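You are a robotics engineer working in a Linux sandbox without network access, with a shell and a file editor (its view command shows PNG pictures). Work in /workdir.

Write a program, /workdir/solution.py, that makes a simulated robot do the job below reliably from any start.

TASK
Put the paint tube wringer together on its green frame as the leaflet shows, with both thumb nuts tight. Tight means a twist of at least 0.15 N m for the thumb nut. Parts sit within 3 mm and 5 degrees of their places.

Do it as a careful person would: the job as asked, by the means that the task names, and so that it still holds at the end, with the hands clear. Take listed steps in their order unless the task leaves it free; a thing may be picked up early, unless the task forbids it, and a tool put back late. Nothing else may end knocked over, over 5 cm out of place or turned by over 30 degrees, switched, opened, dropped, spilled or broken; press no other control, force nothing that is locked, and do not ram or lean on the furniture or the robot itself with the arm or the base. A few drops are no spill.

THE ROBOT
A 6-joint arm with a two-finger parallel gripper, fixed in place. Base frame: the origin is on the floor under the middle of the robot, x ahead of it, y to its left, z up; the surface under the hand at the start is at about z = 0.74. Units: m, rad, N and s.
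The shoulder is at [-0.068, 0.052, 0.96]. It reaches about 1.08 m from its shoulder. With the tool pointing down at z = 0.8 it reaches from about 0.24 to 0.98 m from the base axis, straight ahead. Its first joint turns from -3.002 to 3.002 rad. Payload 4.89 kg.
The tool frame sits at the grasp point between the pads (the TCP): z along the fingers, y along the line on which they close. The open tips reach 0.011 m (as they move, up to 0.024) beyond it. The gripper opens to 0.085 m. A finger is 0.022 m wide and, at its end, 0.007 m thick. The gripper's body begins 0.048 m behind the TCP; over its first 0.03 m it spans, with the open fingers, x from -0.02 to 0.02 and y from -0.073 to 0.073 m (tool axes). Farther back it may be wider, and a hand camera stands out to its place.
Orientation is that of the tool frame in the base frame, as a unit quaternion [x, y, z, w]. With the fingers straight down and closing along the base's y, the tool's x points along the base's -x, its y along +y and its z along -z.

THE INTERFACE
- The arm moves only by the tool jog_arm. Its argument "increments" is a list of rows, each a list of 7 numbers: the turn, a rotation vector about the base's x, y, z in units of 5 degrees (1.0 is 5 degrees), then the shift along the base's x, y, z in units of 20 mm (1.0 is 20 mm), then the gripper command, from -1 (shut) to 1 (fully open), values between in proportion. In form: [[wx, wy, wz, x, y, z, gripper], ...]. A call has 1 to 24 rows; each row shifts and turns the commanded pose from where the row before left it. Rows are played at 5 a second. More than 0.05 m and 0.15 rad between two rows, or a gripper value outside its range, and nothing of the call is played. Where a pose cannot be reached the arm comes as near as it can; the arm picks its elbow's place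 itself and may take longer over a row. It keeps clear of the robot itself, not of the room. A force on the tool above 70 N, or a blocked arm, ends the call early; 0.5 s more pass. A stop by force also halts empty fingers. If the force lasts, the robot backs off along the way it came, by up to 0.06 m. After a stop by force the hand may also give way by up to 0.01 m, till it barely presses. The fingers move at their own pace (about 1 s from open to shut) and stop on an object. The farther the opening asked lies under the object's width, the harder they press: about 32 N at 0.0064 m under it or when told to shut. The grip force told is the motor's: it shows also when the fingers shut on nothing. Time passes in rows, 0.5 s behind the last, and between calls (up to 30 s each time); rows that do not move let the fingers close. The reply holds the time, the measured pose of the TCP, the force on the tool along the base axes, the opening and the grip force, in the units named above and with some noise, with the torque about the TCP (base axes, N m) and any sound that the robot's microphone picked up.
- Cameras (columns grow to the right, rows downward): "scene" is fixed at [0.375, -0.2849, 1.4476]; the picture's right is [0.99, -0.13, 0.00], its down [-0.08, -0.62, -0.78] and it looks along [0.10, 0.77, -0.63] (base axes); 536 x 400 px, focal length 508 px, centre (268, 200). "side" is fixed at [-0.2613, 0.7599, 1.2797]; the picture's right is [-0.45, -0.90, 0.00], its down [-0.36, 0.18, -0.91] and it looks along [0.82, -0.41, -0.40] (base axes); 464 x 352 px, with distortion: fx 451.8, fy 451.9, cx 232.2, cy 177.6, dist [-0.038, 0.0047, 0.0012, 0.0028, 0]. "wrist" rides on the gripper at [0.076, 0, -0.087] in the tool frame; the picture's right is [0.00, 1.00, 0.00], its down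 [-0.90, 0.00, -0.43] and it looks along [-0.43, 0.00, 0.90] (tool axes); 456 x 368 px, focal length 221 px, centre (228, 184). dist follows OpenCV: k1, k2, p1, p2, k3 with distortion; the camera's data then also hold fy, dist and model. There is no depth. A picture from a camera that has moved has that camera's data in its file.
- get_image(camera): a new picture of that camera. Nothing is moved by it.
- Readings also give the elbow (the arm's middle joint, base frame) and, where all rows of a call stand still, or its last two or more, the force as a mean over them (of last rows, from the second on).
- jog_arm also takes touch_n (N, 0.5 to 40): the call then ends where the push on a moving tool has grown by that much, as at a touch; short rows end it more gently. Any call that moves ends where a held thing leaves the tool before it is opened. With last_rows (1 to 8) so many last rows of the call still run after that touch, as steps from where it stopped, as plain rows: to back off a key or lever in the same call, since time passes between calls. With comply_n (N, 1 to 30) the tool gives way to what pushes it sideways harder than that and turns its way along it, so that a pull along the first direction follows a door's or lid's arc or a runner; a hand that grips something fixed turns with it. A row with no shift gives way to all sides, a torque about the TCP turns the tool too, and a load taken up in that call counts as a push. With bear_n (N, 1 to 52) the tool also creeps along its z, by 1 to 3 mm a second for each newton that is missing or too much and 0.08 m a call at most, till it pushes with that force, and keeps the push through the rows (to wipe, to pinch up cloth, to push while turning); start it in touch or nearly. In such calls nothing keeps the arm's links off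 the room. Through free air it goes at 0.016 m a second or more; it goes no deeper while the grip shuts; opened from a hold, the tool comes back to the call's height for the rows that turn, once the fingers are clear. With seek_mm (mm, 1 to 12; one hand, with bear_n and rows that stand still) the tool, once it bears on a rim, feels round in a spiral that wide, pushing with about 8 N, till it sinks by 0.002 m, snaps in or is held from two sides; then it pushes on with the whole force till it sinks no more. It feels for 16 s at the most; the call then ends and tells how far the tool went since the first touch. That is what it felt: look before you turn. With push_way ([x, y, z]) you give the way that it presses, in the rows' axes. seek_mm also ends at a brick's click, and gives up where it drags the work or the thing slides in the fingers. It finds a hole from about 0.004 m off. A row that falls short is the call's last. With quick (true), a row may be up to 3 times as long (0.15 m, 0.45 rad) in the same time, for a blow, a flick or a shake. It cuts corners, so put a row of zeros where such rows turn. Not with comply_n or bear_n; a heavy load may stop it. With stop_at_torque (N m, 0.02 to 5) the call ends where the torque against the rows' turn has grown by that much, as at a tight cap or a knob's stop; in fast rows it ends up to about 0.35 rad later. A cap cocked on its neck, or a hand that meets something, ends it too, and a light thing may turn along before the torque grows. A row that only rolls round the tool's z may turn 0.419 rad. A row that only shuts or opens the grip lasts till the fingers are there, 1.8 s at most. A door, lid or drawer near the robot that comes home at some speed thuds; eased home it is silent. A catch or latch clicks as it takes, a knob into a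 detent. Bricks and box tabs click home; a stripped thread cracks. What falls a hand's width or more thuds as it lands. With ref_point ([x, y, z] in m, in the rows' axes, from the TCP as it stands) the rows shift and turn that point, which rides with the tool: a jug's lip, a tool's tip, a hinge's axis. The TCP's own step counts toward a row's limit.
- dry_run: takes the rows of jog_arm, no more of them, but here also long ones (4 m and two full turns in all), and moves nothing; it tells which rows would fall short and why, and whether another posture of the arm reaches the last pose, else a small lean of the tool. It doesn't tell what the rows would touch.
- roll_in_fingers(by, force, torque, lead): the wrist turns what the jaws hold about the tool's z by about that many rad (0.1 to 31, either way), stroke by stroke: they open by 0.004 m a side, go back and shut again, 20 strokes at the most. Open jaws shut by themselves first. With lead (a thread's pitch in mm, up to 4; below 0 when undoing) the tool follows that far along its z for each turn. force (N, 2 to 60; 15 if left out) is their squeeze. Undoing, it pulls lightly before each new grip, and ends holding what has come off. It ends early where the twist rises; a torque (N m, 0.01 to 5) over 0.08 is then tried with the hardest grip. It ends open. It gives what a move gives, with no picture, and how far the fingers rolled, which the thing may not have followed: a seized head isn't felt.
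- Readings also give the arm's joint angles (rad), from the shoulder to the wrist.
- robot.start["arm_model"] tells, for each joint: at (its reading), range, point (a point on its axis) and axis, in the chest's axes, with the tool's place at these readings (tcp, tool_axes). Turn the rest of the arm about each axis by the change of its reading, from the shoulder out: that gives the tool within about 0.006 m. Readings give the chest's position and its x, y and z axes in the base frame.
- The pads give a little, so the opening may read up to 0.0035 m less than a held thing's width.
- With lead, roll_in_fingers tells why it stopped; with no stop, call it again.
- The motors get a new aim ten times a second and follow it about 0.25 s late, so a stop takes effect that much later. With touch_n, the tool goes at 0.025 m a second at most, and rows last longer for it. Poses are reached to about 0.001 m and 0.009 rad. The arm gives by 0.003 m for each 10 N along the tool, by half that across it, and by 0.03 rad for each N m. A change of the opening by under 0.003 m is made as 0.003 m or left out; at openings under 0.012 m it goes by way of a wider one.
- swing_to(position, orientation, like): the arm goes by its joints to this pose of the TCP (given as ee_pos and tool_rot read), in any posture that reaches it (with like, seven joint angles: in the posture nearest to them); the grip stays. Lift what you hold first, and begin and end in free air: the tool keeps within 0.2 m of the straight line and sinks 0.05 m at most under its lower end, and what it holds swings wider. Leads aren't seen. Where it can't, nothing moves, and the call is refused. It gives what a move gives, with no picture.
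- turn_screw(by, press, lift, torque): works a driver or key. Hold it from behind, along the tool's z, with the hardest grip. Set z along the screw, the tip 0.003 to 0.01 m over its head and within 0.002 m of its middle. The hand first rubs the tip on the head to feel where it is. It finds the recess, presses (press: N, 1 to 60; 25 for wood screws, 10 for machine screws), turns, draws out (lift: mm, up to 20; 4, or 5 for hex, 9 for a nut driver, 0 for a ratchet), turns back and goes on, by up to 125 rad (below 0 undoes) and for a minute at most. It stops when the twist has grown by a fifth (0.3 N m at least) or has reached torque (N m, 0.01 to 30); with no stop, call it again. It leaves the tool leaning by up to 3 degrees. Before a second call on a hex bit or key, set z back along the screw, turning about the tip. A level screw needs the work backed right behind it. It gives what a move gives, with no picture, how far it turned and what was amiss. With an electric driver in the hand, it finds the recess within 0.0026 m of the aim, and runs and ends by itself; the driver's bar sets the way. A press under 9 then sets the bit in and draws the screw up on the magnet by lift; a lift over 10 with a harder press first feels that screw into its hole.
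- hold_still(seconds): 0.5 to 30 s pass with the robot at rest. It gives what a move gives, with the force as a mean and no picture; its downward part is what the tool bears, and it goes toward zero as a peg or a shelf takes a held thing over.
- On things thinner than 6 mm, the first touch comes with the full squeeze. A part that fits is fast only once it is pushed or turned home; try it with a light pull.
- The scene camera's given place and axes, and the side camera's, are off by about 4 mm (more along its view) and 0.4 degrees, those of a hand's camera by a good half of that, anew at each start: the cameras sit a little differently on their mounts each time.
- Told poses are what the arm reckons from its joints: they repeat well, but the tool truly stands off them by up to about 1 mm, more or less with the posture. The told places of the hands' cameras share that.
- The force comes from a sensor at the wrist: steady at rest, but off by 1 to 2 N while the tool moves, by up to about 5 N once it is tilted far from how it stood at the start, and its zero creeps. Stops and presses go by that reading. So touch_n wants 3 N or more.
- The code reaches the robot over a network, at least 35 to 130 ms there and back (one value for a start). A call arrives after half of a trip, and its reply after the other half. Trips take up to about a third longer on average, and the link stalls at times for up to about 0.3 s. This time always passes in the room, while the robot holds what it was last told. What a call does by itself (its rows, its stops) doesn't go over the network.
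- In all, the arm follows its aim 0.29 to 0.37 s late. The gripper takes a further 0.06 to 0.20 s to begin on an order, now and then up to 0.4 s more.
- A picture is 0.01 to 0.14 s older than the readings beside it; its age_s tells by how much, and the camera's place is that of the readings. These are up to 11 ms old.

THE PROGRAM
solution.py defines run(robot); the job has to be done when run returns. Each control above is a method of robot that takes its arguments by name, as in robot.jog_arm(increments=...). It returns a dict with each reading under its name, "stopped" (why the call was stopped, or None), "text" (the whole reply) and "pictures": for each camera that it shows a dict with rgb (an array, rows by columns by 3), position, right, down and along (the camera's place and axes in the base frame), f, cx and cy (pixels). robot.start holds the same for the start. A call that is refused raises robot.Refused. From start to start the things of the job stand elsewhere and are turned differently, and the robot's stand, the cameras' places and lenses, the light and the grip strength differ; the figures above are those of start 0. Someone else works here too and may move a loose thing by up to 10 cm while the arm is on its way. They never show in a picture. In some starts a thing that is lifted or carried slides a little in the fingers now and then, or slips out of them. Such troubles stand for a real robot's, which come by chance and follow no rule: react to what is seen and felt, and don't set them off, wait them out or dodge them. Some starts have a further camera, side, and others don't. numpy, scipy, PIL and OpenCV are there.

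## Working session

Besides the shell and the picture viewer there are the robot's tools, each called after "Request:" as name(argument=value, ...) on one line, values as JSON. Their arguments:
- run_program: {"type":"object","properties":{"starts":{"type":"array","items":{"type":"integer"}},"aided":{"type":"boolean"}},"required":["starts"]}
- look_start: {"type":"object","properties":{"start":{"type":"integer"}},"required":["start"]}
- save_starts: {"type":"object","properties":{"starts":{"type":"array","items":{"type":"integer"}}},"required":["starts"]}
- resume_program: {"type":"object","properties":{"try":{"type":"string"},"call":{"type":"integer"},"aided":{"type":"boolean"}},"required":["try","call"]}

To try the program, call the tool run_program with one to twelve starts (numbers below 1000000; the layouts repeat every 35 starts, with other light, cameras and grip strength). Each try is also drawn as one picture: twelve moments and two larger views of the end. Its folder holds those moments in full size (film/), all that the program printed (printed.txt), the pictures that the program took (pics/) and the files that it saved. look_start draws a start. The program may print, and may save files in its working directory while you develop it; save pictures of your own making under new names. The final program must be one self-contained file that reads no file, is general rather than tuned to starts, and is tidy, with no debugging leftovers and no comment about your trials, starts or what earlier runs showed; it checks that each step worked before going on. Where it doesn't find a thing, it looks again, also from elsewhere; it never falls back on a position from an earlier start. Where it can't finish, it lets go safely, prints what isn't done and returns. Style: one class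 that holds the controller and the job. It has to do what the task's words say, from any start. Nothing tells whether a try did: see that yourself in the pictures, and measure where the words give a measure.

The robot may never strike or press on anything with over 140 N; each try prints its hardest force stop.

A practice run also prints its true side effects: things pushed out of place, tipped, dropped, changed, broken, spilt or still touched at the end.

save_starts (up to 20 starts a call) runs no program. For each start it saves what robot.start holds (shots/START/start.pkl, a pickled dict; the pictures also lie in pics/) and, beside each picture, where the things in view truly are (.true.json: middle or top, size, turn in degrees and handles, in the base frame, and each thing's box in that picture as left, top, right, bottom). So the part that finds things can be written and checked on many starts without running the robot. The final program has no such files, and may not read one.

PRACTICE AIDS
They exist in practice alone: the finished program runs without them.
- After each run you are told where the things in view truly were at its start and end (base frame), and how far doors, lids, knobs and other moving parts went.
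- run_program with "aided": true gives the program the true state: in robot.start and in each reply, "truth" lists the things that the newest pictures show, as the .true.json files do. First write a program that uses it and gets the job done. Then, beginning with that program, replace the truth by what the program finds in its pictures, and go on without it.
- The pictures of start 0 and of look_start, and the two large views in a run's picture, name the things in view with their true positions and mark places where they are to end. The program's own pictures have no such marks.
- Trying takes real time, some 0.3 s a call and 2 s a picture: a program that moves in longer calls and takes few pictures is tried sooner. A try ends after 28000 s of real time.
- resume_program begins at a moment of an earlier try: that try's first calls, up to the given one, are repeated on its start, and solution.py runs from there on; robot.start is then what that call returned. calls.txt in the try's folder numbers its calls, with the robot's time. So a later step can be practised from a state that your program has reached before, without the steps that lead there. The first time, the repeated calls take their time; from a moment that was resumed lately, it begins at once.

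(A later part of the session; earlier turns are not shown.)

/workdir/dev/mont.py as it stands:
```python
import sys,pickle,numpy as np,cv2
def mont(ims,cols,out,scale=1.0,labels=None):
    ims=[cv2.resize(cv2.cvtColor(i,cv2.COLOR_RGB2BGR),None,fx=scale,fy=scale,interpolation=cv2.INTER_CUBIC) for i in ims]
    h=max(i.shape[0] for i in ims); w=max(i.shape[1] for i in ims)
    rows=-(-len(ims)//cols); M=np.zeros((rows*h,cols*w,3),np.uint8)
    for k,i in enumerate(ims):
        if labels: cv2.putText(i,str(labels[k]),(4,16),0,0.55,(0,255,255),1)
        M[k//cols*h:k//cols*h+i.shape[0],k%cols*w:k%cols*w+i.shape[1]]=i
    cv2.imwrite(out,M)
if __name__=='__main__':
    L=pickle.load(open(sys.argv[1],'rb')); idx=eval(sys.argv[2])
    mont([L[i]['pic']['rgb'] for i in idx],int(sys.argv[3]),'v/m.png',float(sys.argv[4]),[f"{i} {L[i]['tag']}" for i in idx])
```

View /workdir/v/m.png

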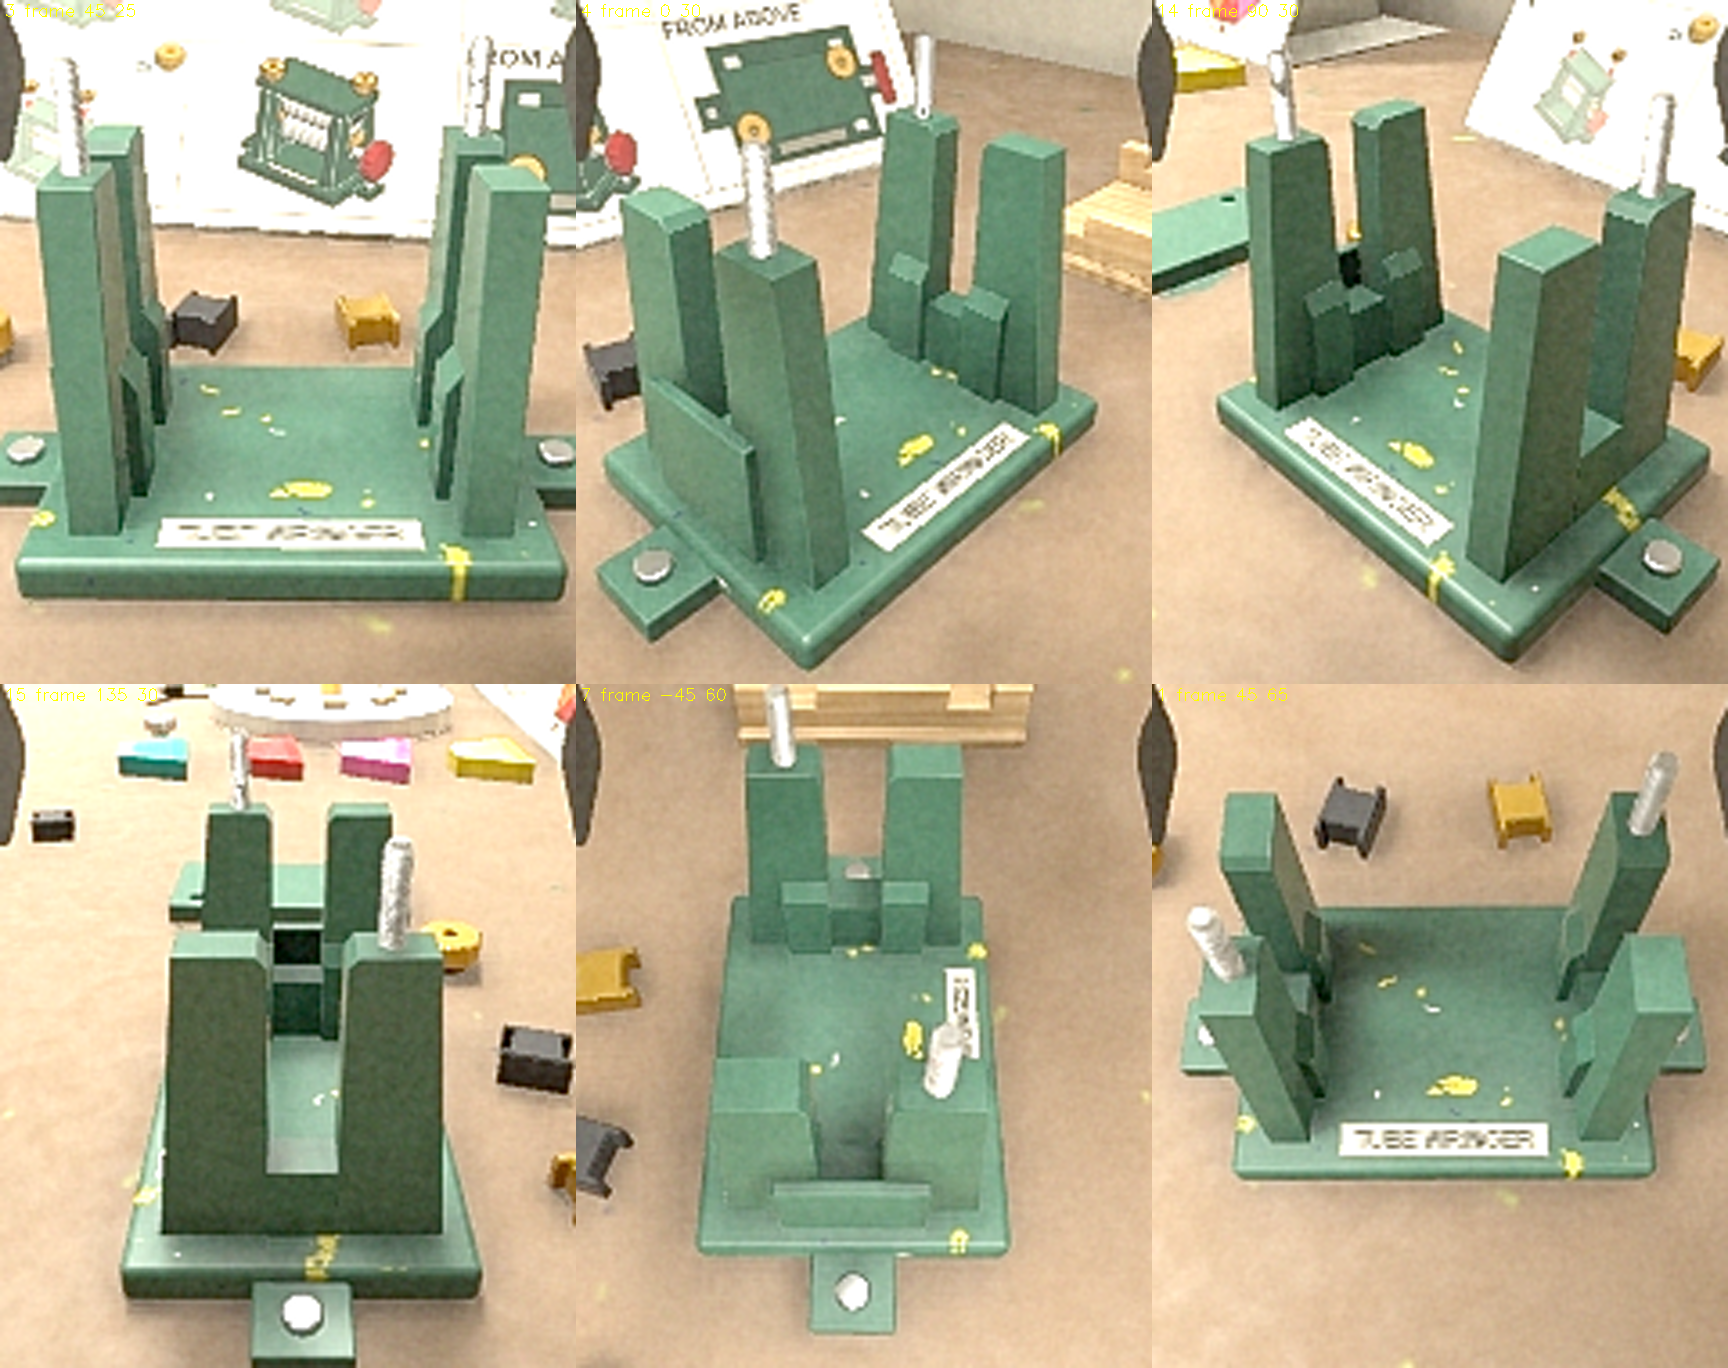

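```bash
cd /workdir; cat > dev/vis.py <<'E'
from types import SimpleNamespace

import cv2
import numpy as np
from scipy.ndimage import map_coordinates
from scipy.spatial import ConvexHull
from scipy.spatial.transform import Rotation

MM = 0.001
UP = np.array([0.0, 0.0, 1.0])


def pose(position=(0, 0, 0), rotation=None):
    matrix = np.eye(4)
    matrix[:3, 3] = position
    if rotation is not None:
        matrix[:3, :3] = rotation
    return matrix


def turn(vector):
    return Rotation.from_rotvec(vector).as_matrix()


def nudge(step):
    """The pose of a shift (first three numbers) and a rotation vector (last three)."""
    return pose(step[:3], turn(step[3:]))


def carry(matrix, points):
    return np.asarray(points) @ matrix[:3, :3].T + matrix[:3, 3]


def unit(vectors):
    return vectors / np.maximum(np.linalg.norm(vectors, axis=-1, keepdims=True), 1e-12)


# Shapes: lines (edges to look for), tubes (round walls) and convex solids (which hide lines).

def shape(lines=(), hulls=(), tubes=(), spacing=1.5):
    """Builds a shape in metres from line ends, corner clouds and (start, end, radius) in mm."""
    points, tangents = [np.zeros((0, 3))], [np.zeros((0, 3))]
    for start, end in np.array(lines, float).reshape(-1, 2, 3):
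        count = max(1, round(np.linalg.norm(end - start) / spacing))
        points.append(start + np.outer((np.arange(count) + 0.5) / count, end - start))
        tangents.append(np.tile(unit(end - start), (count, 1)))
    solids = [np.unique(ConvexHull(np.array(h, float) * MM).equations.round(7), axis=0) for h in hulls]
    return SimpleNamespace(
        points=np.vstack(points) * MM, tangents=np.vstack(tangents), solids=solids,
        corners=[np.array(h, float) * MM for h in hulls], spacing=spacing * MM,
        tubes=[(np.array(a) * MM, np.array(b) * MM, r * MM) for a, b, r in tubes])


def loop(corners):
    return list(zip(corners, np.roll(corners, -1, axis=0)))


def layer(outline, level, axis=2):
    return np.insert(np.array(outline, float), axis, level, axis=1)


def prism(outline, low, high, axis=2):
    return np.vstack([layer(outline, low, axis), layer(outline, high, axis)])


def prism_lines(outline, low, high, axis=2):
    foot, top = layer(outline, low, axis), layer(outline, high, axis)
    return loop(foot) + loop(top) + list(zip(foot, top))


def oblong(x0, x1, y0, y1):
    return [(x0, y0), (x1, y0), (x1, y1), (x0, y1)]


def ring(radius, centre=(0, 0), count=32):
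    angles = np.arange(count) * 2 * np.pi / count
    return np.c_[np.cos(angles), np.sin(angles)] * radius + centre


def hidden(points, eye, solids):
    """Tells for each point whether a solid lies between it and the eye."""
    rays = eye - points
    result = np.zeros(len(points), bool)
    for planes in solids:
        height = points @ planes[:, :3].T + planes[:, 3] + 0.15 * MM
        rate = rays @ planes[:, :3].T
        cut = -height / np.where(np.abs(rate) < 1e-9, 1e-9, rate)
        enter = np.where(rate <= -1e-9, cut, 0).max(axis=1, initial=0)
        leave = np.where(rate > -1e-9, cut, 1).min(axis=1, initial=1)
        result |= enter < leave
    return result


def outline_points(model, eye):
    """Points and tangents of the edges and round walls of a shape, as seen from the eye."""
    points, tangents = [model.points], [model.tangents]
    for start, end, radius in model.tubes:
        axis = unit(end - start)
        out = (eye - start) - axis * ((eye - start) @ axis)
        cosine = radius / np.linalg.norm(out)
        if cosine < 0.9:
            count = max(1, round(np.linalg.norm(end - start) / model.spacing))
            line = start + np.outer((np.arange(count) + 0.5) / count, end - start)
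            for side in (-1, 1):
                across = side * np.sqrt(1 - cosine ** 2) * np.cross(axis, unit(out))
                points.append(line + radius * (cosine * unit(out) + across))
                tangents.append(np.tile(axis, (count, 1)))
    return np.vstack(points), np.vstack(tangents)


def project(view, points):
    """Pixels of points given in the camera's own axes."""
    return points[..., :2] / np.maximum(points[..., 2:], 1e-3) * view.f + view.centre


def visible_edges(view, model, placing, others=()):
    """The edge points of a shape that the view shows, with their pixels and pixel normals.

    placing and the poses in others (pairs of shape and pose) are in the camera's axes.
    """
    eye = np.linalg.inv(placing)[:3, 3]
    points, tangents = outline_points(model, eye)
    seen = carry(placing, points)
    pixels = project(view, seen)
    height, width = view.image.shape[:2]
    keep = (seen[:, 2] > 0.02) & np.all((pixels > 4) & (pixels < (width - 5, height - 5)), axis=1)
    keep[keep] = ~view.blind[pixels[keep, 1].astype(int), pixels[keep, 0].astype(int)]
    keep[keep] = ~hidden(points[keep], eye, model.solids)
    for other, where in others:
        back = np.linalg.inv(where)
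        keep[keep] = ~hidden(carry(back, seen[keep]), back[:3, 3], other.solids)
    along = project(view, carry(placing, points + 0.1 * MM * tangents)) - pixels
    keep &= np.linalg.norm(along, axis=1) > 0.3 * 0.1 * MM * view.f / np.maximum(seen[:, 2], 0.02)
    along = unit(along[keep])
    return points[keep], pixels[keep], np.c_[-along[:, 1], along[:, 0]]


def find_edges(view, pixels, normals, reach):
    """Looks along each normal for the likeliest colour step: its offset and its strength."""
    offsets = np.arange(-reach - 1, reach + 1.01, 0.5)
    where = pixels[:, None] + offsets[None, :, None] * normals[:, None]
    slopes = cv2.remap(view.slopes[0], *where.astype(np.float32).transpose(2, 0, 1), cv2.INTER_CUBIC) * normals[:, 0, None, None]
    slopes += cv2.remap(view.slopes[1], *where.astype(np.float32).transpose(2, 0, 1), cv2.INTER_CUBIC) * normals[:, 1, None, None]
    strength = np.linalg.norm(slopes, axis=2)
    left, middle, right = strength[:, :-2], strength[:, 1:-1], strength[:, 2:]
    merit = ((middle >= left) & (middle > right)) * np.sqrt(middle) * np.exp(-0.5 * (offsets[1:-1] / (0.7 * reach)) ** 2)
    rows, best = np.arange(len(pixels)), merit.argmax(axis=1)
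    left, middle, right = left[rows, best], middle[rows, best], right[rows, best]
    fine = 0.25 * (right - left) / np.maximum(2 * middle - left - right, 1e-6)
    return offsets[1:-1][best] + np.clip(fine, -0.25, 0.25), middle * (merit[rows, best] > 0)


def make_view(picture):
    image = picture["rgb"].astype(np.float32)
    smooth = cv2.GaussianBlur(np.sqrt(image + 8) * 20, (0, 0), 0.6)
    return SimpleNamespace(
        image=image, f=picture["f"], centre=np.array([picture["cx"], picture["cy"]]) - 0.5,
        slopes=[cv2.Sobel(smooth, -1, 1, 0, scale=1 / 8), cv2.Sobel(smooth, -1, 0, 1, scale=1 / 8)],
        told=pose(picture["position"], Rotation.from_matrix(
            np.array([picture["right"], picture["down"], picture["along"]]).T).as_matrix()),
        blind=np.zeros(image.shape[:2], bool))
E
cat > dev/fitdims.py <<'E'
import sys,pickle; sys.path.insert(0,'dev')
from vis import *
from mont import mont
np.set_printoptions(suppress=True,precision=2,linewidth=200)
def frame(d):
    xi,xo,yt,yb,zt,sl,cy,cz,zs,zb,bx,by,sx,sy,sz,sr,tx,ty,tz,scx,scr,scz,gx,gy,gz0,gz1,px0,px1,py,pz=d
    lines=[];hulls=[];tubes=[]
    base=oblong(-bx,bx,-by,by); hulls.append(prism(base,0,zb))
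    r=3
    for s in(-1,1):
        tubes+=[((-bx+r,s*(by-r),zb-r),(bx-r,s*(by-r),zb-r),r),((s*(bx-r),-by+r,zb-r),(s*(bx-r),by-r,zb-r),r)][:0]
        for t in(-1,1):
            o=[(t*sl,zb),(t*yb,zb),(t*yt,zt),(t*cy,zt),(t*sl,cz)]
            hulls.append(prism(o,s*xi,s*xo,0))
            g=[(s*xi,zb),(s*gx,zb),(s*gx,gz0),(s*xi,gz1)]
            hulls.append(prism(g,t*sl,t*gy,1)); lines+=prism_lines(g,t*sl,t*gy,1)
        o=[(-yb,zb),(yb,zb),(yt,zt),(cy,zt),(sl,cz),(sl,zs),(-sl,zs),(-sl,cz),(-cy,zt),(-yt,zt)]
        lines+=prism_lines(o,s*xi,s*xo,0)
        hulls.append(prism(oblong(s*xi,s*xo,-sl-1,sl+1),zb,zs))
        c=(s*sx,s*sy); hulls.append(prism(ring(sr,c,12),zt,sz)); tubes.append(((*c,zt),(*c,sz-1),sr)); lines+=loop(layer(ring(sr,c,12),sz))
        tab=oblong(s*bx,s*tx,-ty,ty); hulls.append(prism(tab,0,tz)); lines+=prism_lines(tab,0,tz)
        lines+=loop(layer(ring(scr,(s*scx,0),16),scz))
    lines+=prism_lines(base,0,zb)
    st=oblong(-px1,-px0,-py,py); hulls.append(prism(st,zb,pz)); lines+=prism_lines(st,zb,pz)
    return lines,hulls,tubes
FN='xi,xo,yt,yb,zt,sl,cy,cz,zs,zb,bx,by,sx,sy,sz,sr,tx,ty,tz,scx,scr,scz,gx,gy,gz0,gz1,px0,px1,py,pz'.split(',')
F0=[38.5,50.5,27.5,35,92,8,10.5,88,32,13,60,43,45,18,114,3,82,11,8,71.5,4.5,10,34.5,17,39,45,52,55,19,48]
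def blind(v):
    m=np.zeros(v.image.shape[:2],np.uint8)
    poly=np.array([[0,290],[85,270],[130,216],[152,216],[155,250],[128,315],[170,325],[228,325],[228,368],[0,368]])
    cv2.fillPoly(m,[poly],1); cv2.fillPoly(m,[np.c_[456-poly[:,0],poly[:,1]]],1); v.blind=m>0
def fixed_sampling(build,d,d0):
    """shape with the sample counts of d0"""
    l,h,t=build(d); l0,_,t0=build(d0)
    l=np.array(l,float).reshape(-1,2,3); l0=np.array(l0,float).reshape(-1,2,3)
    P=[np.zeros((0,3))]
    for (a,b),(a0,b0) in zip(l,l0):
        n=max(1,round(np.linalg.norm(b0-a0)/1.5)); P.append(a+np.outer((np.arange(n)+.5)/n,b-a))
    return np.vstack(P)*MM,t,t0
def fit(build,d,T,views,H,freeH,freeT,reaches=(3,3,2,2,1.5,1.5,1.2,1.2),prior=3.0):
    d=np.array(d,float); dinit=d.copy()
    for reach in reaches:
        m=shape(*build(d)); nd=len(d)
        pert=[]
        for k in range(nd):
            e=d.copy(); e[k]+=0.001; mm=shape(*build(d)); 
            P,t,t0=fixed_sampling(build,e,d); mm.points=P; mm.tubes=[(np.array(a)*MM,np.array(b)*MM,r*MM) for a,b,r in t]; pert.append(mm)
        J=[];r=[];w=[]
        for v in views:
            C=np.linalg.inv(v.told@H)@T
            pts,px,nr=visible_edges(v,m,C)
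            if not len(pts): continue
            off,st=find_edges(v,px,nr,reach)
            eye=np.linalg.inv(C)[:3,3]; allp=outline_points(m,eye)[0]
            from scipy.spatial import cKDTree
            idx=cKDTree(allp).query(pts)[1]
            cols=[]
            for mm in pert:
                q=outline_points(mm,eye)[0]
                cols.append(((project(v,carry(C,q[idx]))-px)*nr).sum(1)/0.001 if len(q)==len(allp) else np.zeros(len(px)))
            for k in range(6):
                e=np.zeros(6); e[k]=1e-6; cols.append(((project(v,carry(C@nudge(e),pts))-px)*nr).sum(1)/1e-6*MM)
            for k in range(6):
                e=np.zeros(6); e[k]=1e-6; cols.append(((project(v,carry(np.linalg.inv(nudge(e))@C,pts))-px)*nr).sum(1)/1e-6*MM)
            J.append(np.array(cols).T); r.append(off); w.append(np.clip((st-3)/10,0,1))
        J=np.vstack(J); r=np.concatenate(r); w=np.concatenate(w); x=np.zeros(J.shape[1])
        pr=np.r_[np.full(nd,1/prior**2),[1e-4 if k in freeT else 1e8 for k in range(6)],np.full(6,1e-2 if freeH else 1e8)]
        for it in range(5):
            e=r-J@x; ww=w/(1+(e/(0.3*reach))**2)**2
            x=np.linalg.solve((J.T*ww)@J+np.diag(pr),(J.T*ww)@r+pr*np.r_[dinit-d,np.zeros(12)])
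        d=d+x[:nd]; T=T@nudge(x[nd:nd+6]*MM); H=H@nudge(x[nd+6:]*MM)
    print('rms',np.sqrt((ww*e*e).sum()/ww.sum()),len(e),ww.sum())
    return d,T,H
def overlay(v,m,C,scale=4,box=None,gamma=True):
    im=(255*np.clip(v.image/255*1.4,0,1)**0.75).astype(np.uint8)
    pts,px,nr=visible_edges(v,m,C)
    if box is None:
        c=px.mean(0).round().astype(int); h=int(np.abs(px-c).max()+8); box=(max(0,c[0]-h),max(0,c[1]-h),c[0]+h,c[1]+h)
    im=cv2.resize(im[box[1]:box[3],box[0]:box[2]],None,fx=scale,fy=scale,interpolation=cv2.INTER_CUBIC)
    for q in (px-box[:2]+0.5)*scale-0.5: cv2.circle(im,(int(round(q[0])),int(round(q[1]))),1,(255,0,255),-1)
    return im
if __name__=='__main__':
    L=pickle.load(open('runs/005_start0/log.pkl','rb'))
    V=[make_view(l['pic']) for l in L]
    for v in V: blind(v)
    T=pose([0.64394,0.44655,0.74],turn([0,0,np.radians(-45)]))
    H=nudge(np.r_[np.array([0.84,-1.67,-1.39])*MM,np.radians([-0.148,-0.024,0.093])])
    d,T,H=fit(frame,F0,T,V[:21],H,True,(0,1,5))
    print(dict(zip(FN,d.round(2).tolist()))); print(T[:3,3]*1000,Rotation.from_matrix(T[:3,:3]).as_rotvec(degrees=True)); print(H[:3,3]*1000,Rotation.from_matrix(H[:3,:3]).as_rotvec(degrees=True))
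    m=shape(*frame(d))
    pickle.dump((d,T,H),open('dev/fit0.pkl','wb'))
    mont([overlay(V[i],m,np.linalg.inv(V[i].told@H)@T,3.6,(148,75,308,265)) for i in (0,3,4,14,15,7)],3,'v/m.png')
    for i in range(21):
        _,Ti,_=fit(frame,d,T,[V[i]],H,False,(0,1,2,5),(1.5,1.2),prior=1e-4); print(L[i]['tag'],(np.linalg.inv(T)@Ti)[:3,3]*1000)
E
time python3 dev/fitdims.py | grep -v "^rms 0.*xx" | paste - - 
```

```text
rms 0.19507582805476364 28205 12280.219799004459	{'xi': 39.97, 'xo': 51.88, 'yt': 28.4, 'yb': 36.54, 'zt': 93.05, 'sl': 8.7, 'cy': 10.59, 'cz': 90.05, 'zs': 33.18, 'zb': 10.81, 'bx': 62.83, 'by': 45.66, 'sx': 45.88, 'sy': 18.4, 'sz': 115.68, 'sr': 2.96, 'tx': 83.84, 'ty': 12.03, 'tz': 6.13, 'scx': 73.43, 'scr': 4.38, 'scz': 9.43, 'gx': 36.07, 'gy': 22.69, 'gz0': 41.24, 'gz1': 47.5, 'px0': 53.49, 'px1': 56.94, 'py': 20.18, 'pz': 46.51}
[644.13 446.68 740.  ] [ -0.    -0.   -44.98]	[ 0.97 -1.28 -6.96] [-0.04 -0.01 -0.  ]
rms 0.17228619017565078 896 431.22631896162403	frame 45 90 [-0.08 -0.35  0.39]
rms 0.1734809221977215 1654 835.0299954607526	frame 45 65 [ 0.03 -0.09 -0.03]
rms 0.17970278120845187 1620 775.618579355256	frame 45 45 [-0.03  0.16  0.13]
rms 0.1811789515168067 1558 719.4287997187458	frame 45 25 [ 0.03 -0.21  0.11]
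rms 0.18649320139372869 1661 772.6971495256889	frame 0 30 [ 0.08  0.13 -0.25]
rms 0.17726441488067493 1715 772.569650314105	frame 0 60 [ 0.12  0.17 -0.07]
rms 0.19846937302199769 1417 630.1020715510142	frame -45 30 [ 0.06 -0.04 -0.07]
rms 0.18774712455274456 1589 713.0722535375842	frame -45 60 [ 0.2  -0.11 -0.27]
rms 0.1705381243999008 888 430.1141245123167	frame -45 90 [0.21 0.05 0.07]
rms 0.20209035674511305 1635 668.3190597732012	frame -90 65 [ 0.01  0.08 -0.07]
rms 0.1799488228725616 1518 694.4092702077501	frame -125 70 [-0.06 -0.08 -0.15]
rms 0.19337085107488974 846 379.3730444023529	frame -45 90 [0.15 0.05 0.15]
rms 0.18810048015255867 869 385.1988424592154	frame 45 90 [0.04 0.15 0.21]
rms 0.17410371199296626 1629 778.8968149384789	frame 90 60 [ 0.24 -0.18  0.21]
rms 0.1722158912579659 1576 815.707926525793	frame 90 30 [-0.43 -0.07  0.  ]
rms 0.18636982566657354 1395 676.9514271751593	frame 135 30 [-0.56 -0.   -0.29]
rms 0.17648164361642665 1537 784.6185543127565	frame 135 60 [0.12 0.13 0.11]
rms 0.172929716968216 885 420.64196507972326	frame 135 90 [ 0.02 -0.01  0.38]
rms 0.17812533061995292 1540 729.0158063437261	frame 180 65 [0.16 0.17 0.06]
rms 0.1856680680771309 872 396.4517576426774	frame 135 90 [-0.14  0.01 -0.37]
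rms 0.21283162776494463 901 347.1248279291135	frame 45 90 [ 0.1  -0.1  -0.81]
real	0m35.043s
user	0m39.948s
sys	0m0.634s
```

View /workdir/v/m.png

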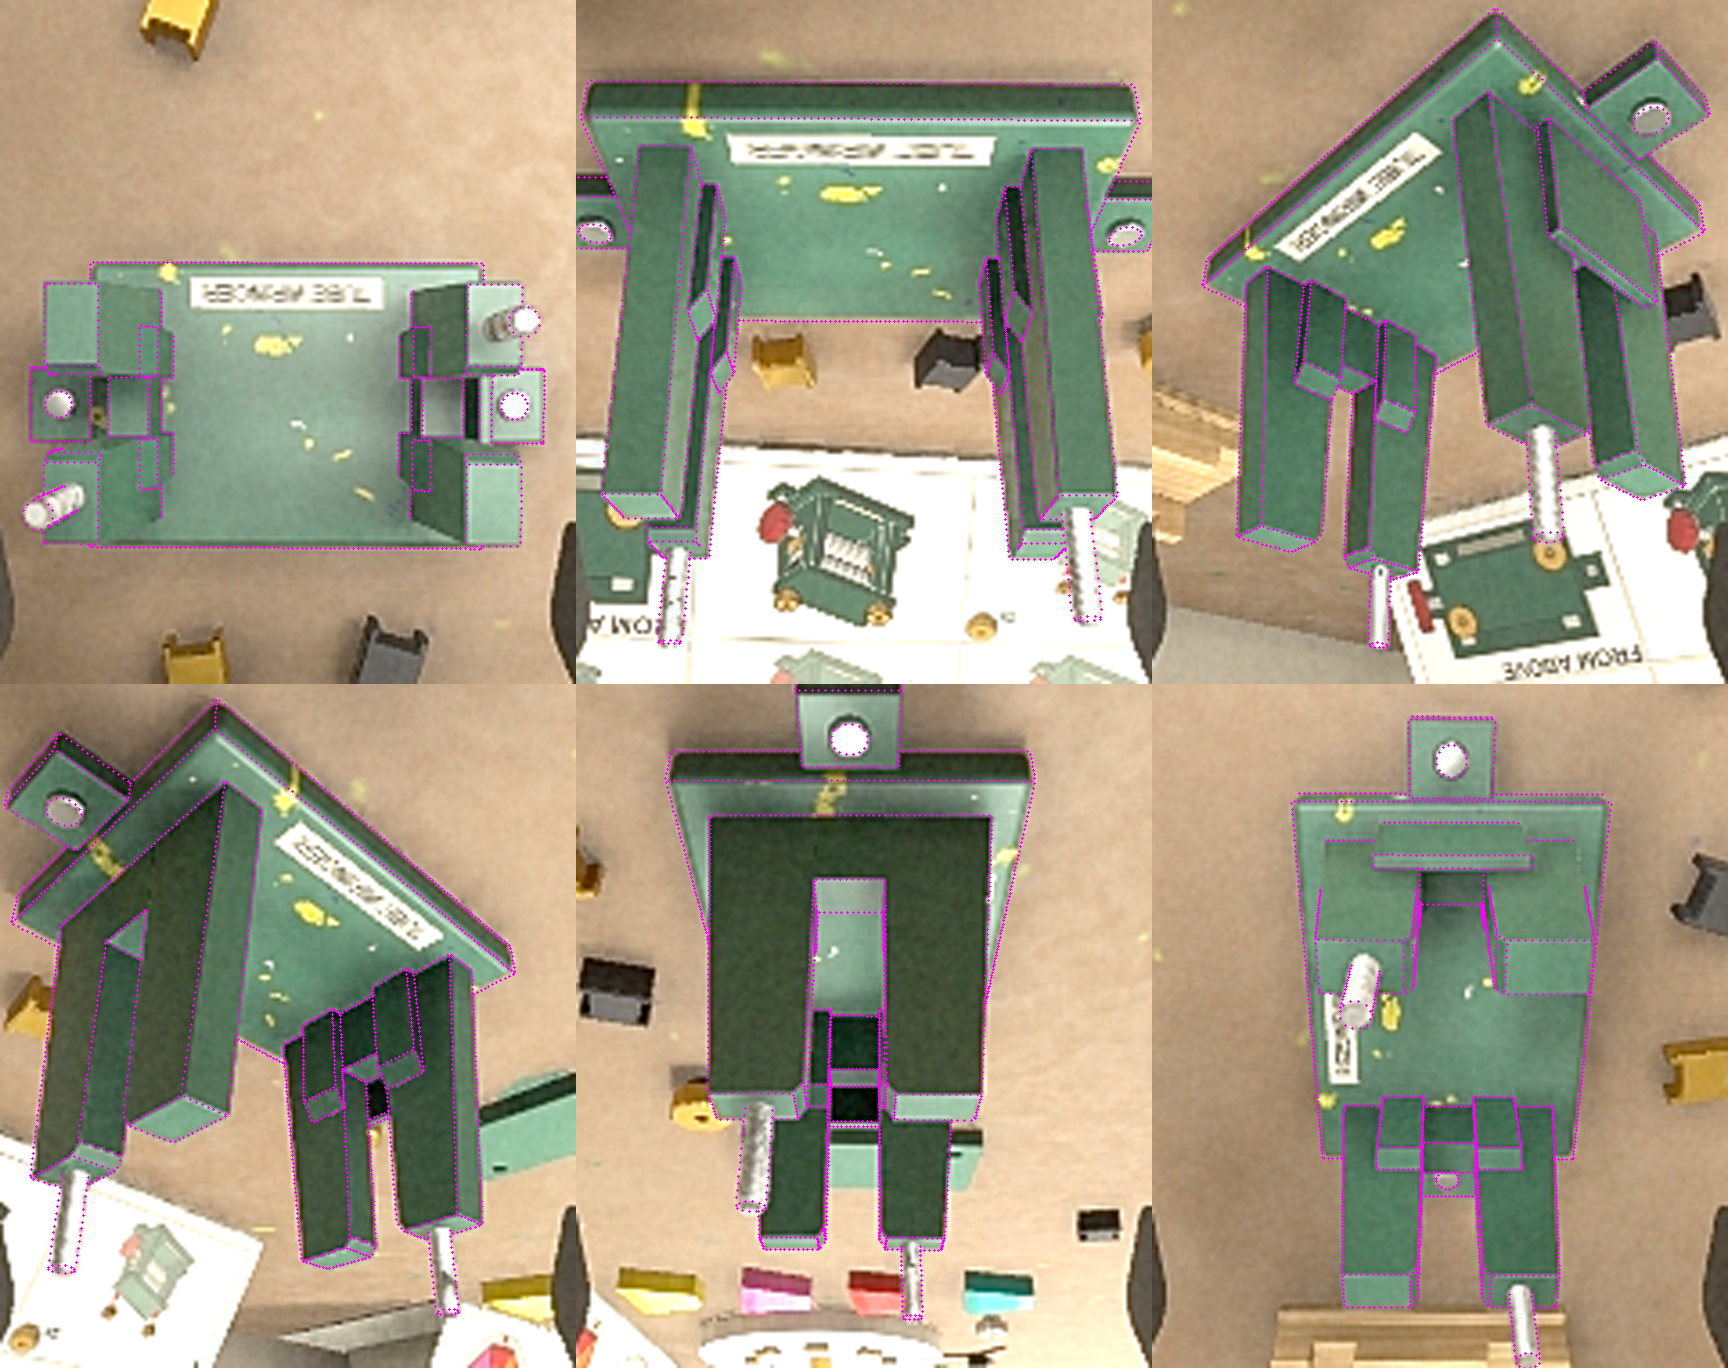

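```bash
cd /workdir; cat > dev/fit2.py <<'E'
import sys,pickle; sys.path.insert(0,'dev')
from fitdims import *
L=pickle.load(open('runs/005_start0/log.pkl','rb'))+pickle.load(open('runs/004_start0/log.pkl','rb'))[7:]+pickle.load(open('runs/006_start0/log.pkl','rb'))[3:4]
V=[make_view(l['pic']) for l in L]
for v in V: blind(v)
d,T,H=pickle.load(open('dev/fit0.pkl','rb'))
d=d*0.98; H[2,3]=-0.003
d,T,H=fit(frame,d,T,V[:21]+[V[i] for i in (36,39,39,40,40,20,27)],H,True,(0,1,5),(2,1.5,1.5,1.2,1.2,1.2))
print(dict(zip(FN,d.round(2).tolist()))); print(T[:3,3]*1000,Rotation.from_matrix(T[:3,:3]).as_rotvec(degrees=True)); print(H[:3,3]*1000,Rotation.from_matrix(H[:3,:3]).as_rotvec(degrees=True))
pickle.dump((d,T,H),open('dev/fit1.pkl','wb'))
def block(d):
    a,b,g,c,h=d
    o=[(-a,-b),(-g,-b),(-g,-c),(g,-c),(g,-b),(a,-b),(a,b),(g,b),(g,c),(-g,c),(-g,b),(-a,b)]
    return prism_lines(o,0,h),[prism(oblong(-a,-g,-b,b),0,h),prism(oblong(g,a,-b,b),0,h),prism(oblong(-a,a,-c,c),0,h)],[]
def plate(d):
    a,b,h,x,y,r=d; o=oblong(-a,a,-b,b)
    return prism_lines(o,0,h)+loop(layer(ring(r,(x,y),16),h))+loop(layer(ring(r,(-x,-y),16),h)),[prism(o,0,h)],[]
def nut(d):
    r,z0,h,ri,rh=d
    return loop(layer(ring(r),h))+loop(layer(ring(r),z0))+loop(layer(ring(ri,count=16),h))+loop(layer(ring(rh),0)),[prism(ring(r),z0,h),prism(ring(rh),0,z0)],[((0,0,z0),(0,0,h),r)]
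def rod(parts):
    l=[];h=[];t=[]
    for a,b,r in parts:
        l+=loop(layer(ring(r),a,0))+loop(layer(ring(r),b,0)); h.append(prism(ring(r),a,b,0)); t.append(((a,0,0),(b,0,0),r))
    return l,h,t
def upper(d):
    a,r,j,rj=d; return rod([(-a,a,r),(-j,-a,rj),(a,j,rj)])
def drive(d):
    a,r,j,rj,j2,rs,k0,k1,rk=d; return rod([(-a,a,r),(-j,-a,rj),(a,j2,rj),(j2,k0,rs),(k0,k1,rk)])
ims=[]
for name,b,d0,p,yaw,pitch,idx,free in [('spacer',block,[9.5,12,7,7.5,12],[.578,.332,.74],-65,0,[27,28,29,0,8,17,6,15,14],(0,1,5)),('block',block,[9.5,12,7,7.5,14],[.351,.534,.74],-35,0,[33,34,35,39],(0,1,5)),
  ('block2',block,[9.5,12,7,7.5,14],[.679,.527,.74],119,0,[0,1,8,17,6,15,7,16,9,18],(0,1,5)),
  ('plate',plate,[58,28,10,45,18,3.7],[.517,.571,.74],-137,0,[36,37,38,39,20,12,14,13],(0,1,5)),('nut',nut,[13,5,16,3,7],[.381,.33,.74],0,0,[30,31,32],(0,1)),('nut2',nut,[13,5,16,3,7],[.612,.571,.74],0,0,[2,3,8,17,1,7],(0,1)),
  ('upper',upper,[34,13.5,50.5,8],[.468,.379,.7535],164,0,[24,25,26,39,40],(0,1,2,5)),
  ('drive',drive,[34,13.5,50.5,8,51,5,72,86,21],[.588+.0175*.788,.182-.0175*.616,.756],142,-4,[21,22,23,40],(0,1,2,4,5))]:
    Tp=pose(p,Rotation.from_euler('ZY',[yaw,pitch],degrees=True).as_matrix())
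    dd,Tp,_=fit(b,d0,Tp,[V[i] for i in idx],H,False,free,(3,2,2,1.5,1.5,1.2,1.2))
    print(name,dd,Tp[:3,3]*1000,Rotation.from_matrix(Tp[:3,:3]).as_euler('ZYX',degrees=True))
    for i in idx[1:3]:
        im=overlay(V[i],shape(*b(dd)),np.linalg.inv(V[i].told@H)@Tp,6); ims.append(cv2.resize(im,None,fx=380/max(im.shape),fy=380/max(im.shape),interpolation=cv2.INTER_AREA))
mont(ims,4,'v/m.png')
E
python3 dev/fit2.py
```

```text
rms 0.19893654163909752 36652 15492.106708188949
{'xi': 39.08, 'xo': 50.7, 'yt': 27.79, 'yb': 35.75, 'zt': 92.22, 'sl': 8.49, 'cy': 10.36, 'cz': 89.31, 'zs': 33.71, 'zb': 11.81, 'bx': 61.57, 'by': 44.59, 'sx': 44.87, 'sy': 18.0, 'sz': 113.23, 'sr': 2.91, 'tx': 81.83, 'ty': 11.67, 'tz': 7.22, 'scx': 72.01, 'scr': 4.31, 'scz': 9.79, 'gx': 35.27, 'gy': 22.16, 'gz0': 41.63, 'gz1': 47.7, 'px0': 52.38, 'px1': 55.69, 'py': 19.81, 'pz': 46.73}
[644.1  446.62 740.  ] [ -0.    -0.   -44.99]
[ 0.91 -1.21 -2.12] [-0.01 -0.    0.01]
rms 0.18800551240469257 1136 545.0436019437773
spacer [ 8.75 12.13  6.8   7.51 11.9 ] [578.75 333.63 740.  ] [-64.84   0.    -0.  ]
rms 0.21309295194158506 557 236.08064491819584
block [ 9.42 11.65  6.39  7.36 13.69] [351.64 535.02 740.  ] [-34.75  -0.     0.  ]
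rms 0.19793405993041707 1536 681.6734138473397
block2 [ 8.98 11.86  6.62  7.69 13.42] [679.6 528.4 740. ] [118.79   0.    -0.  ]
rms 0.1641760428696633 2599 1460.4145791783508
plate [57.49 27.42  9.4  44.98 17.79  3.69] [517.58 571.45 740.  ] [-136.9    0.    -0. ]
rms 0.19788069554424667 341 150.81230350339672
nut [12.8   6.98 15.79  2.45  7.77] [380.79 330.28 740.  ] [ 0. -0.  0.]
rms 0.19494023448414113 714 329.2370620584206
nut2 [12.13  5.17 15.73  2.88  8.13] [612.64 572.04 740.  ] [-0.  0. -0.]
rms 0.18790407939848866 1111 440.56119645924775
upper [33.81 13.25 50.35  7.93] [468.   380.34 753.44] [164.5   0.    0. ]
rms 0.19314910116318385 1688 696.844885596402
drive [33.3  13.35 51.38  7.9  49.49  5.02 71.7  83.74 20.46] [602.03 173.14 755.55] [142.31  -3.93  -0.02]
```

View /workdir/v/m.png

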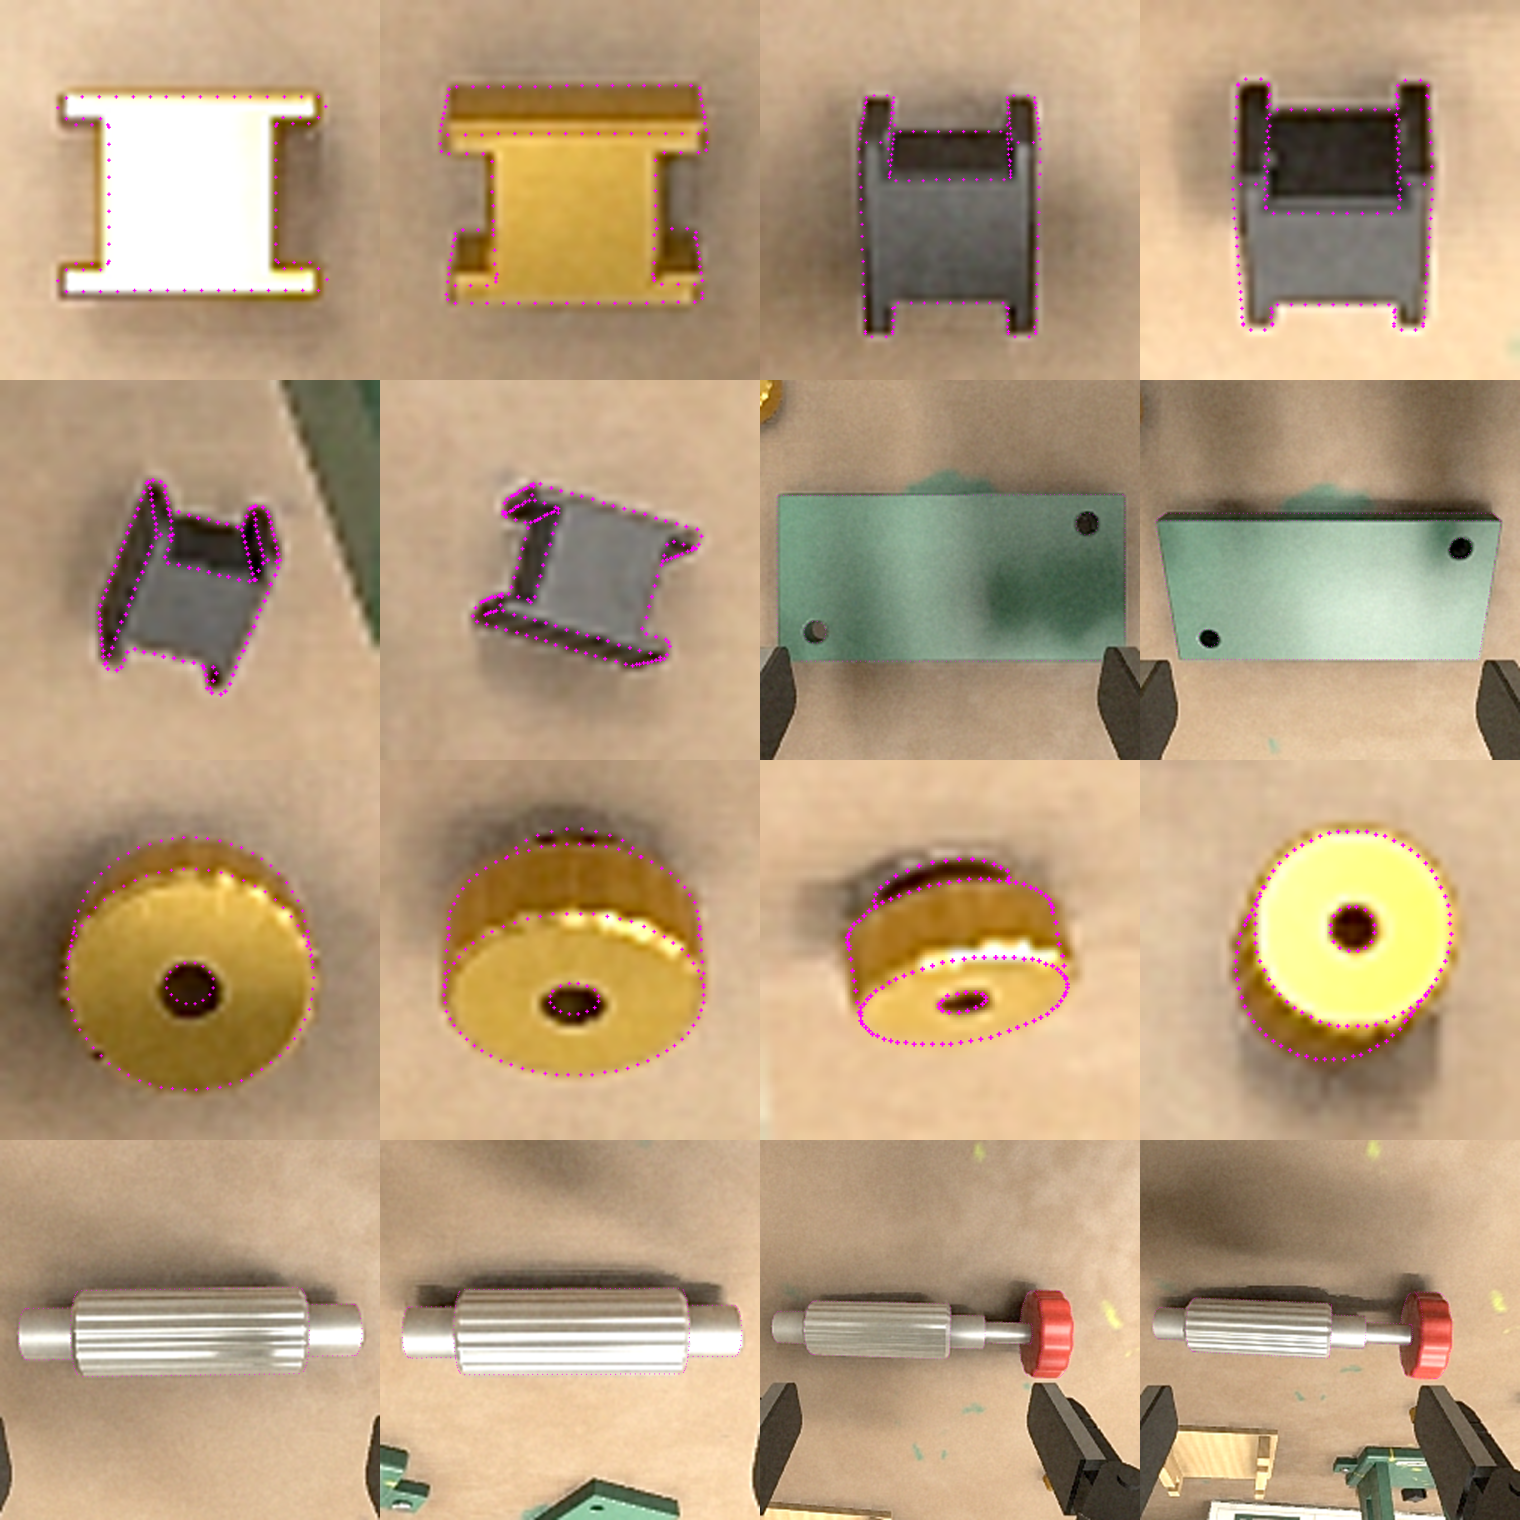

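```bash
cd /workdir; python3 - <<'E'
import pickle,numpy as np
from scipy.spatial.transform import Rotation as Rot
np.set_printoptions(suppress=True,precision=2,linewidth=200)
for run,sl in (('005',slice(0,39,3)),('006',slice(0,12))):
  for l in pickle.load(open(f'runs/{run}_start0/log.pkl','rb'))[sl]:
    p=l['pic']; C=np.array([p['right'],p['down'],p['along']]).T
    R=C@Rot.from_euler('ZXY',[90,-25.5,0],degrees=True).as_matrix().T
    print(l['tag'],R.T@(p['position']-l['p'])*1000,Rot.from_matrix(l['R'].T@R).as_rotvec()*1000, (p['position']-l['p']-R@[.076,0,-.087])*1000)
import sys; sys.path.insert(0,'dev')
from mont import mont
L=pickle.load(open(f'runs/006_start0/log.pkl','rb'))[4:]
mont([l['pic']['rgb'][150:] for l in L],3,'v/m.png',1.2,[l['tag'] for l in L])
E
```

```text
frame 45 90 [ 74.88   0.13 -87.35] [ 1.27 -0.5  -0.36] [ 0.72  0.92 -0.17]
frame 45 25 [ 74.9    0.29 -86.05] [-0.25 -0.71 -1.21] [ 0.81  1.22 -0.01]
frame -45 30 [ 75.92   1.19 -87.26] [-0.41 -0.06  1.16] [0.78 0.9  0.27]
frame -90 65 [ 76.61   0.92 -86.83] [-1.8  -0.9  -0.27] [ 0.92  0.62 -0.16]
frame 45 90 [ 74.3    0.21 -87.38] [ 0.74 -0.46 -0.86] [ 1.06  1.34 -0.39]
frame 135 30 [ 75.67  -1.16 -86.33] [ 2.06  1.1  -1.38] [ 0.35  1.28 -0.35]
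frame 180 65 [ 76.44  -1.16 -86.67] [-0.11  1.63 -1.09] [ 0.44  1.16 -0.33]
drive 52 90 [ 74.31   0.23 -87.36] [ 1.25 -2.17  0.11] [ 0.86  1.47 -0.4 ]
upper 74 90 [ 74.45  -0.35 -87.34] [ 0.5  -1.5  -0.05] [ 0.77  1.39 -0.36]
spacer [ 74.91   0.82 -87.3 ] [ 1.16 -2.31  0.65] [ 0.66  1.2  -0.2 ]
nut 45 90 [ 74.62   0.4  -87.53] [ 0.27 -0.39  1.01] [ 0.77  1.33 -0.12]
block 55 90 [ 74.18   0.16 -87.28] [ 1.23 -0.18 -0.53] [ 0.89  1.54 -0.52]
plate [ 75.51  -1.27 -86.87] [ 1.5   0.89 -1.1 ] [ 0.66  1.15 -0.33]
still [ 74.42   0.57 -86.68] [ 2.72 -3.02 -1.47] [ 0.72  1.53 -0.31]
still [ 74.34   0.68 -86.67] [ 3.68 -2.99 -1.17] [ 0.7   1.64 -0.31]
still [ 74.35   0.77 -86.68] [ 4.15 -3.02 -0.99] [ 0.64  1.71 -0.31]
still [ 74.52   0.29 -86.77] [ 1.05  0.27 -0.79] [ 0.85  1.27 -0.25]
fingers 85 [ 74.59   0.25 -86.95] [0.33 0.37 0.98] [ 0.82  1.19 -0.07]
fingers 65 [ 74.26   0.23 -86.75] [ 0.61 -0.64  2.13] [ 1.06  1.39 -0.25]
fingers 56 [ 74.41   0.28 -86.84] [ 0.09 -0.55  2.12] [ 0.92  1.32 -0.15]
fingers 45 [ 74.51   0.37 -86.8 ] [-0.11 -0.1  -0.46] [ 0.79  1.3  -0.19]
fingers 35 [ 74.49   0.23 -86.73] [-0.08 -0.45 -0.67] [ 0.9   1.23 -0.27]
fingers 26 [ 74.47   0.08 -86.85] [ 0.02 -0.59 -0.69] [ 1.01  1.13 -0.16]
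fingers 19 [ 74.4    0.3  -86.75] [ 0.17 -0.66 -0.93] [ 0.91  1.35 -0.25]
fingers 5 [ 74.46   0.09 -86.96] [ 0.21 -0.75 -0.98] [ 1.02  1.15 -0.05]
```

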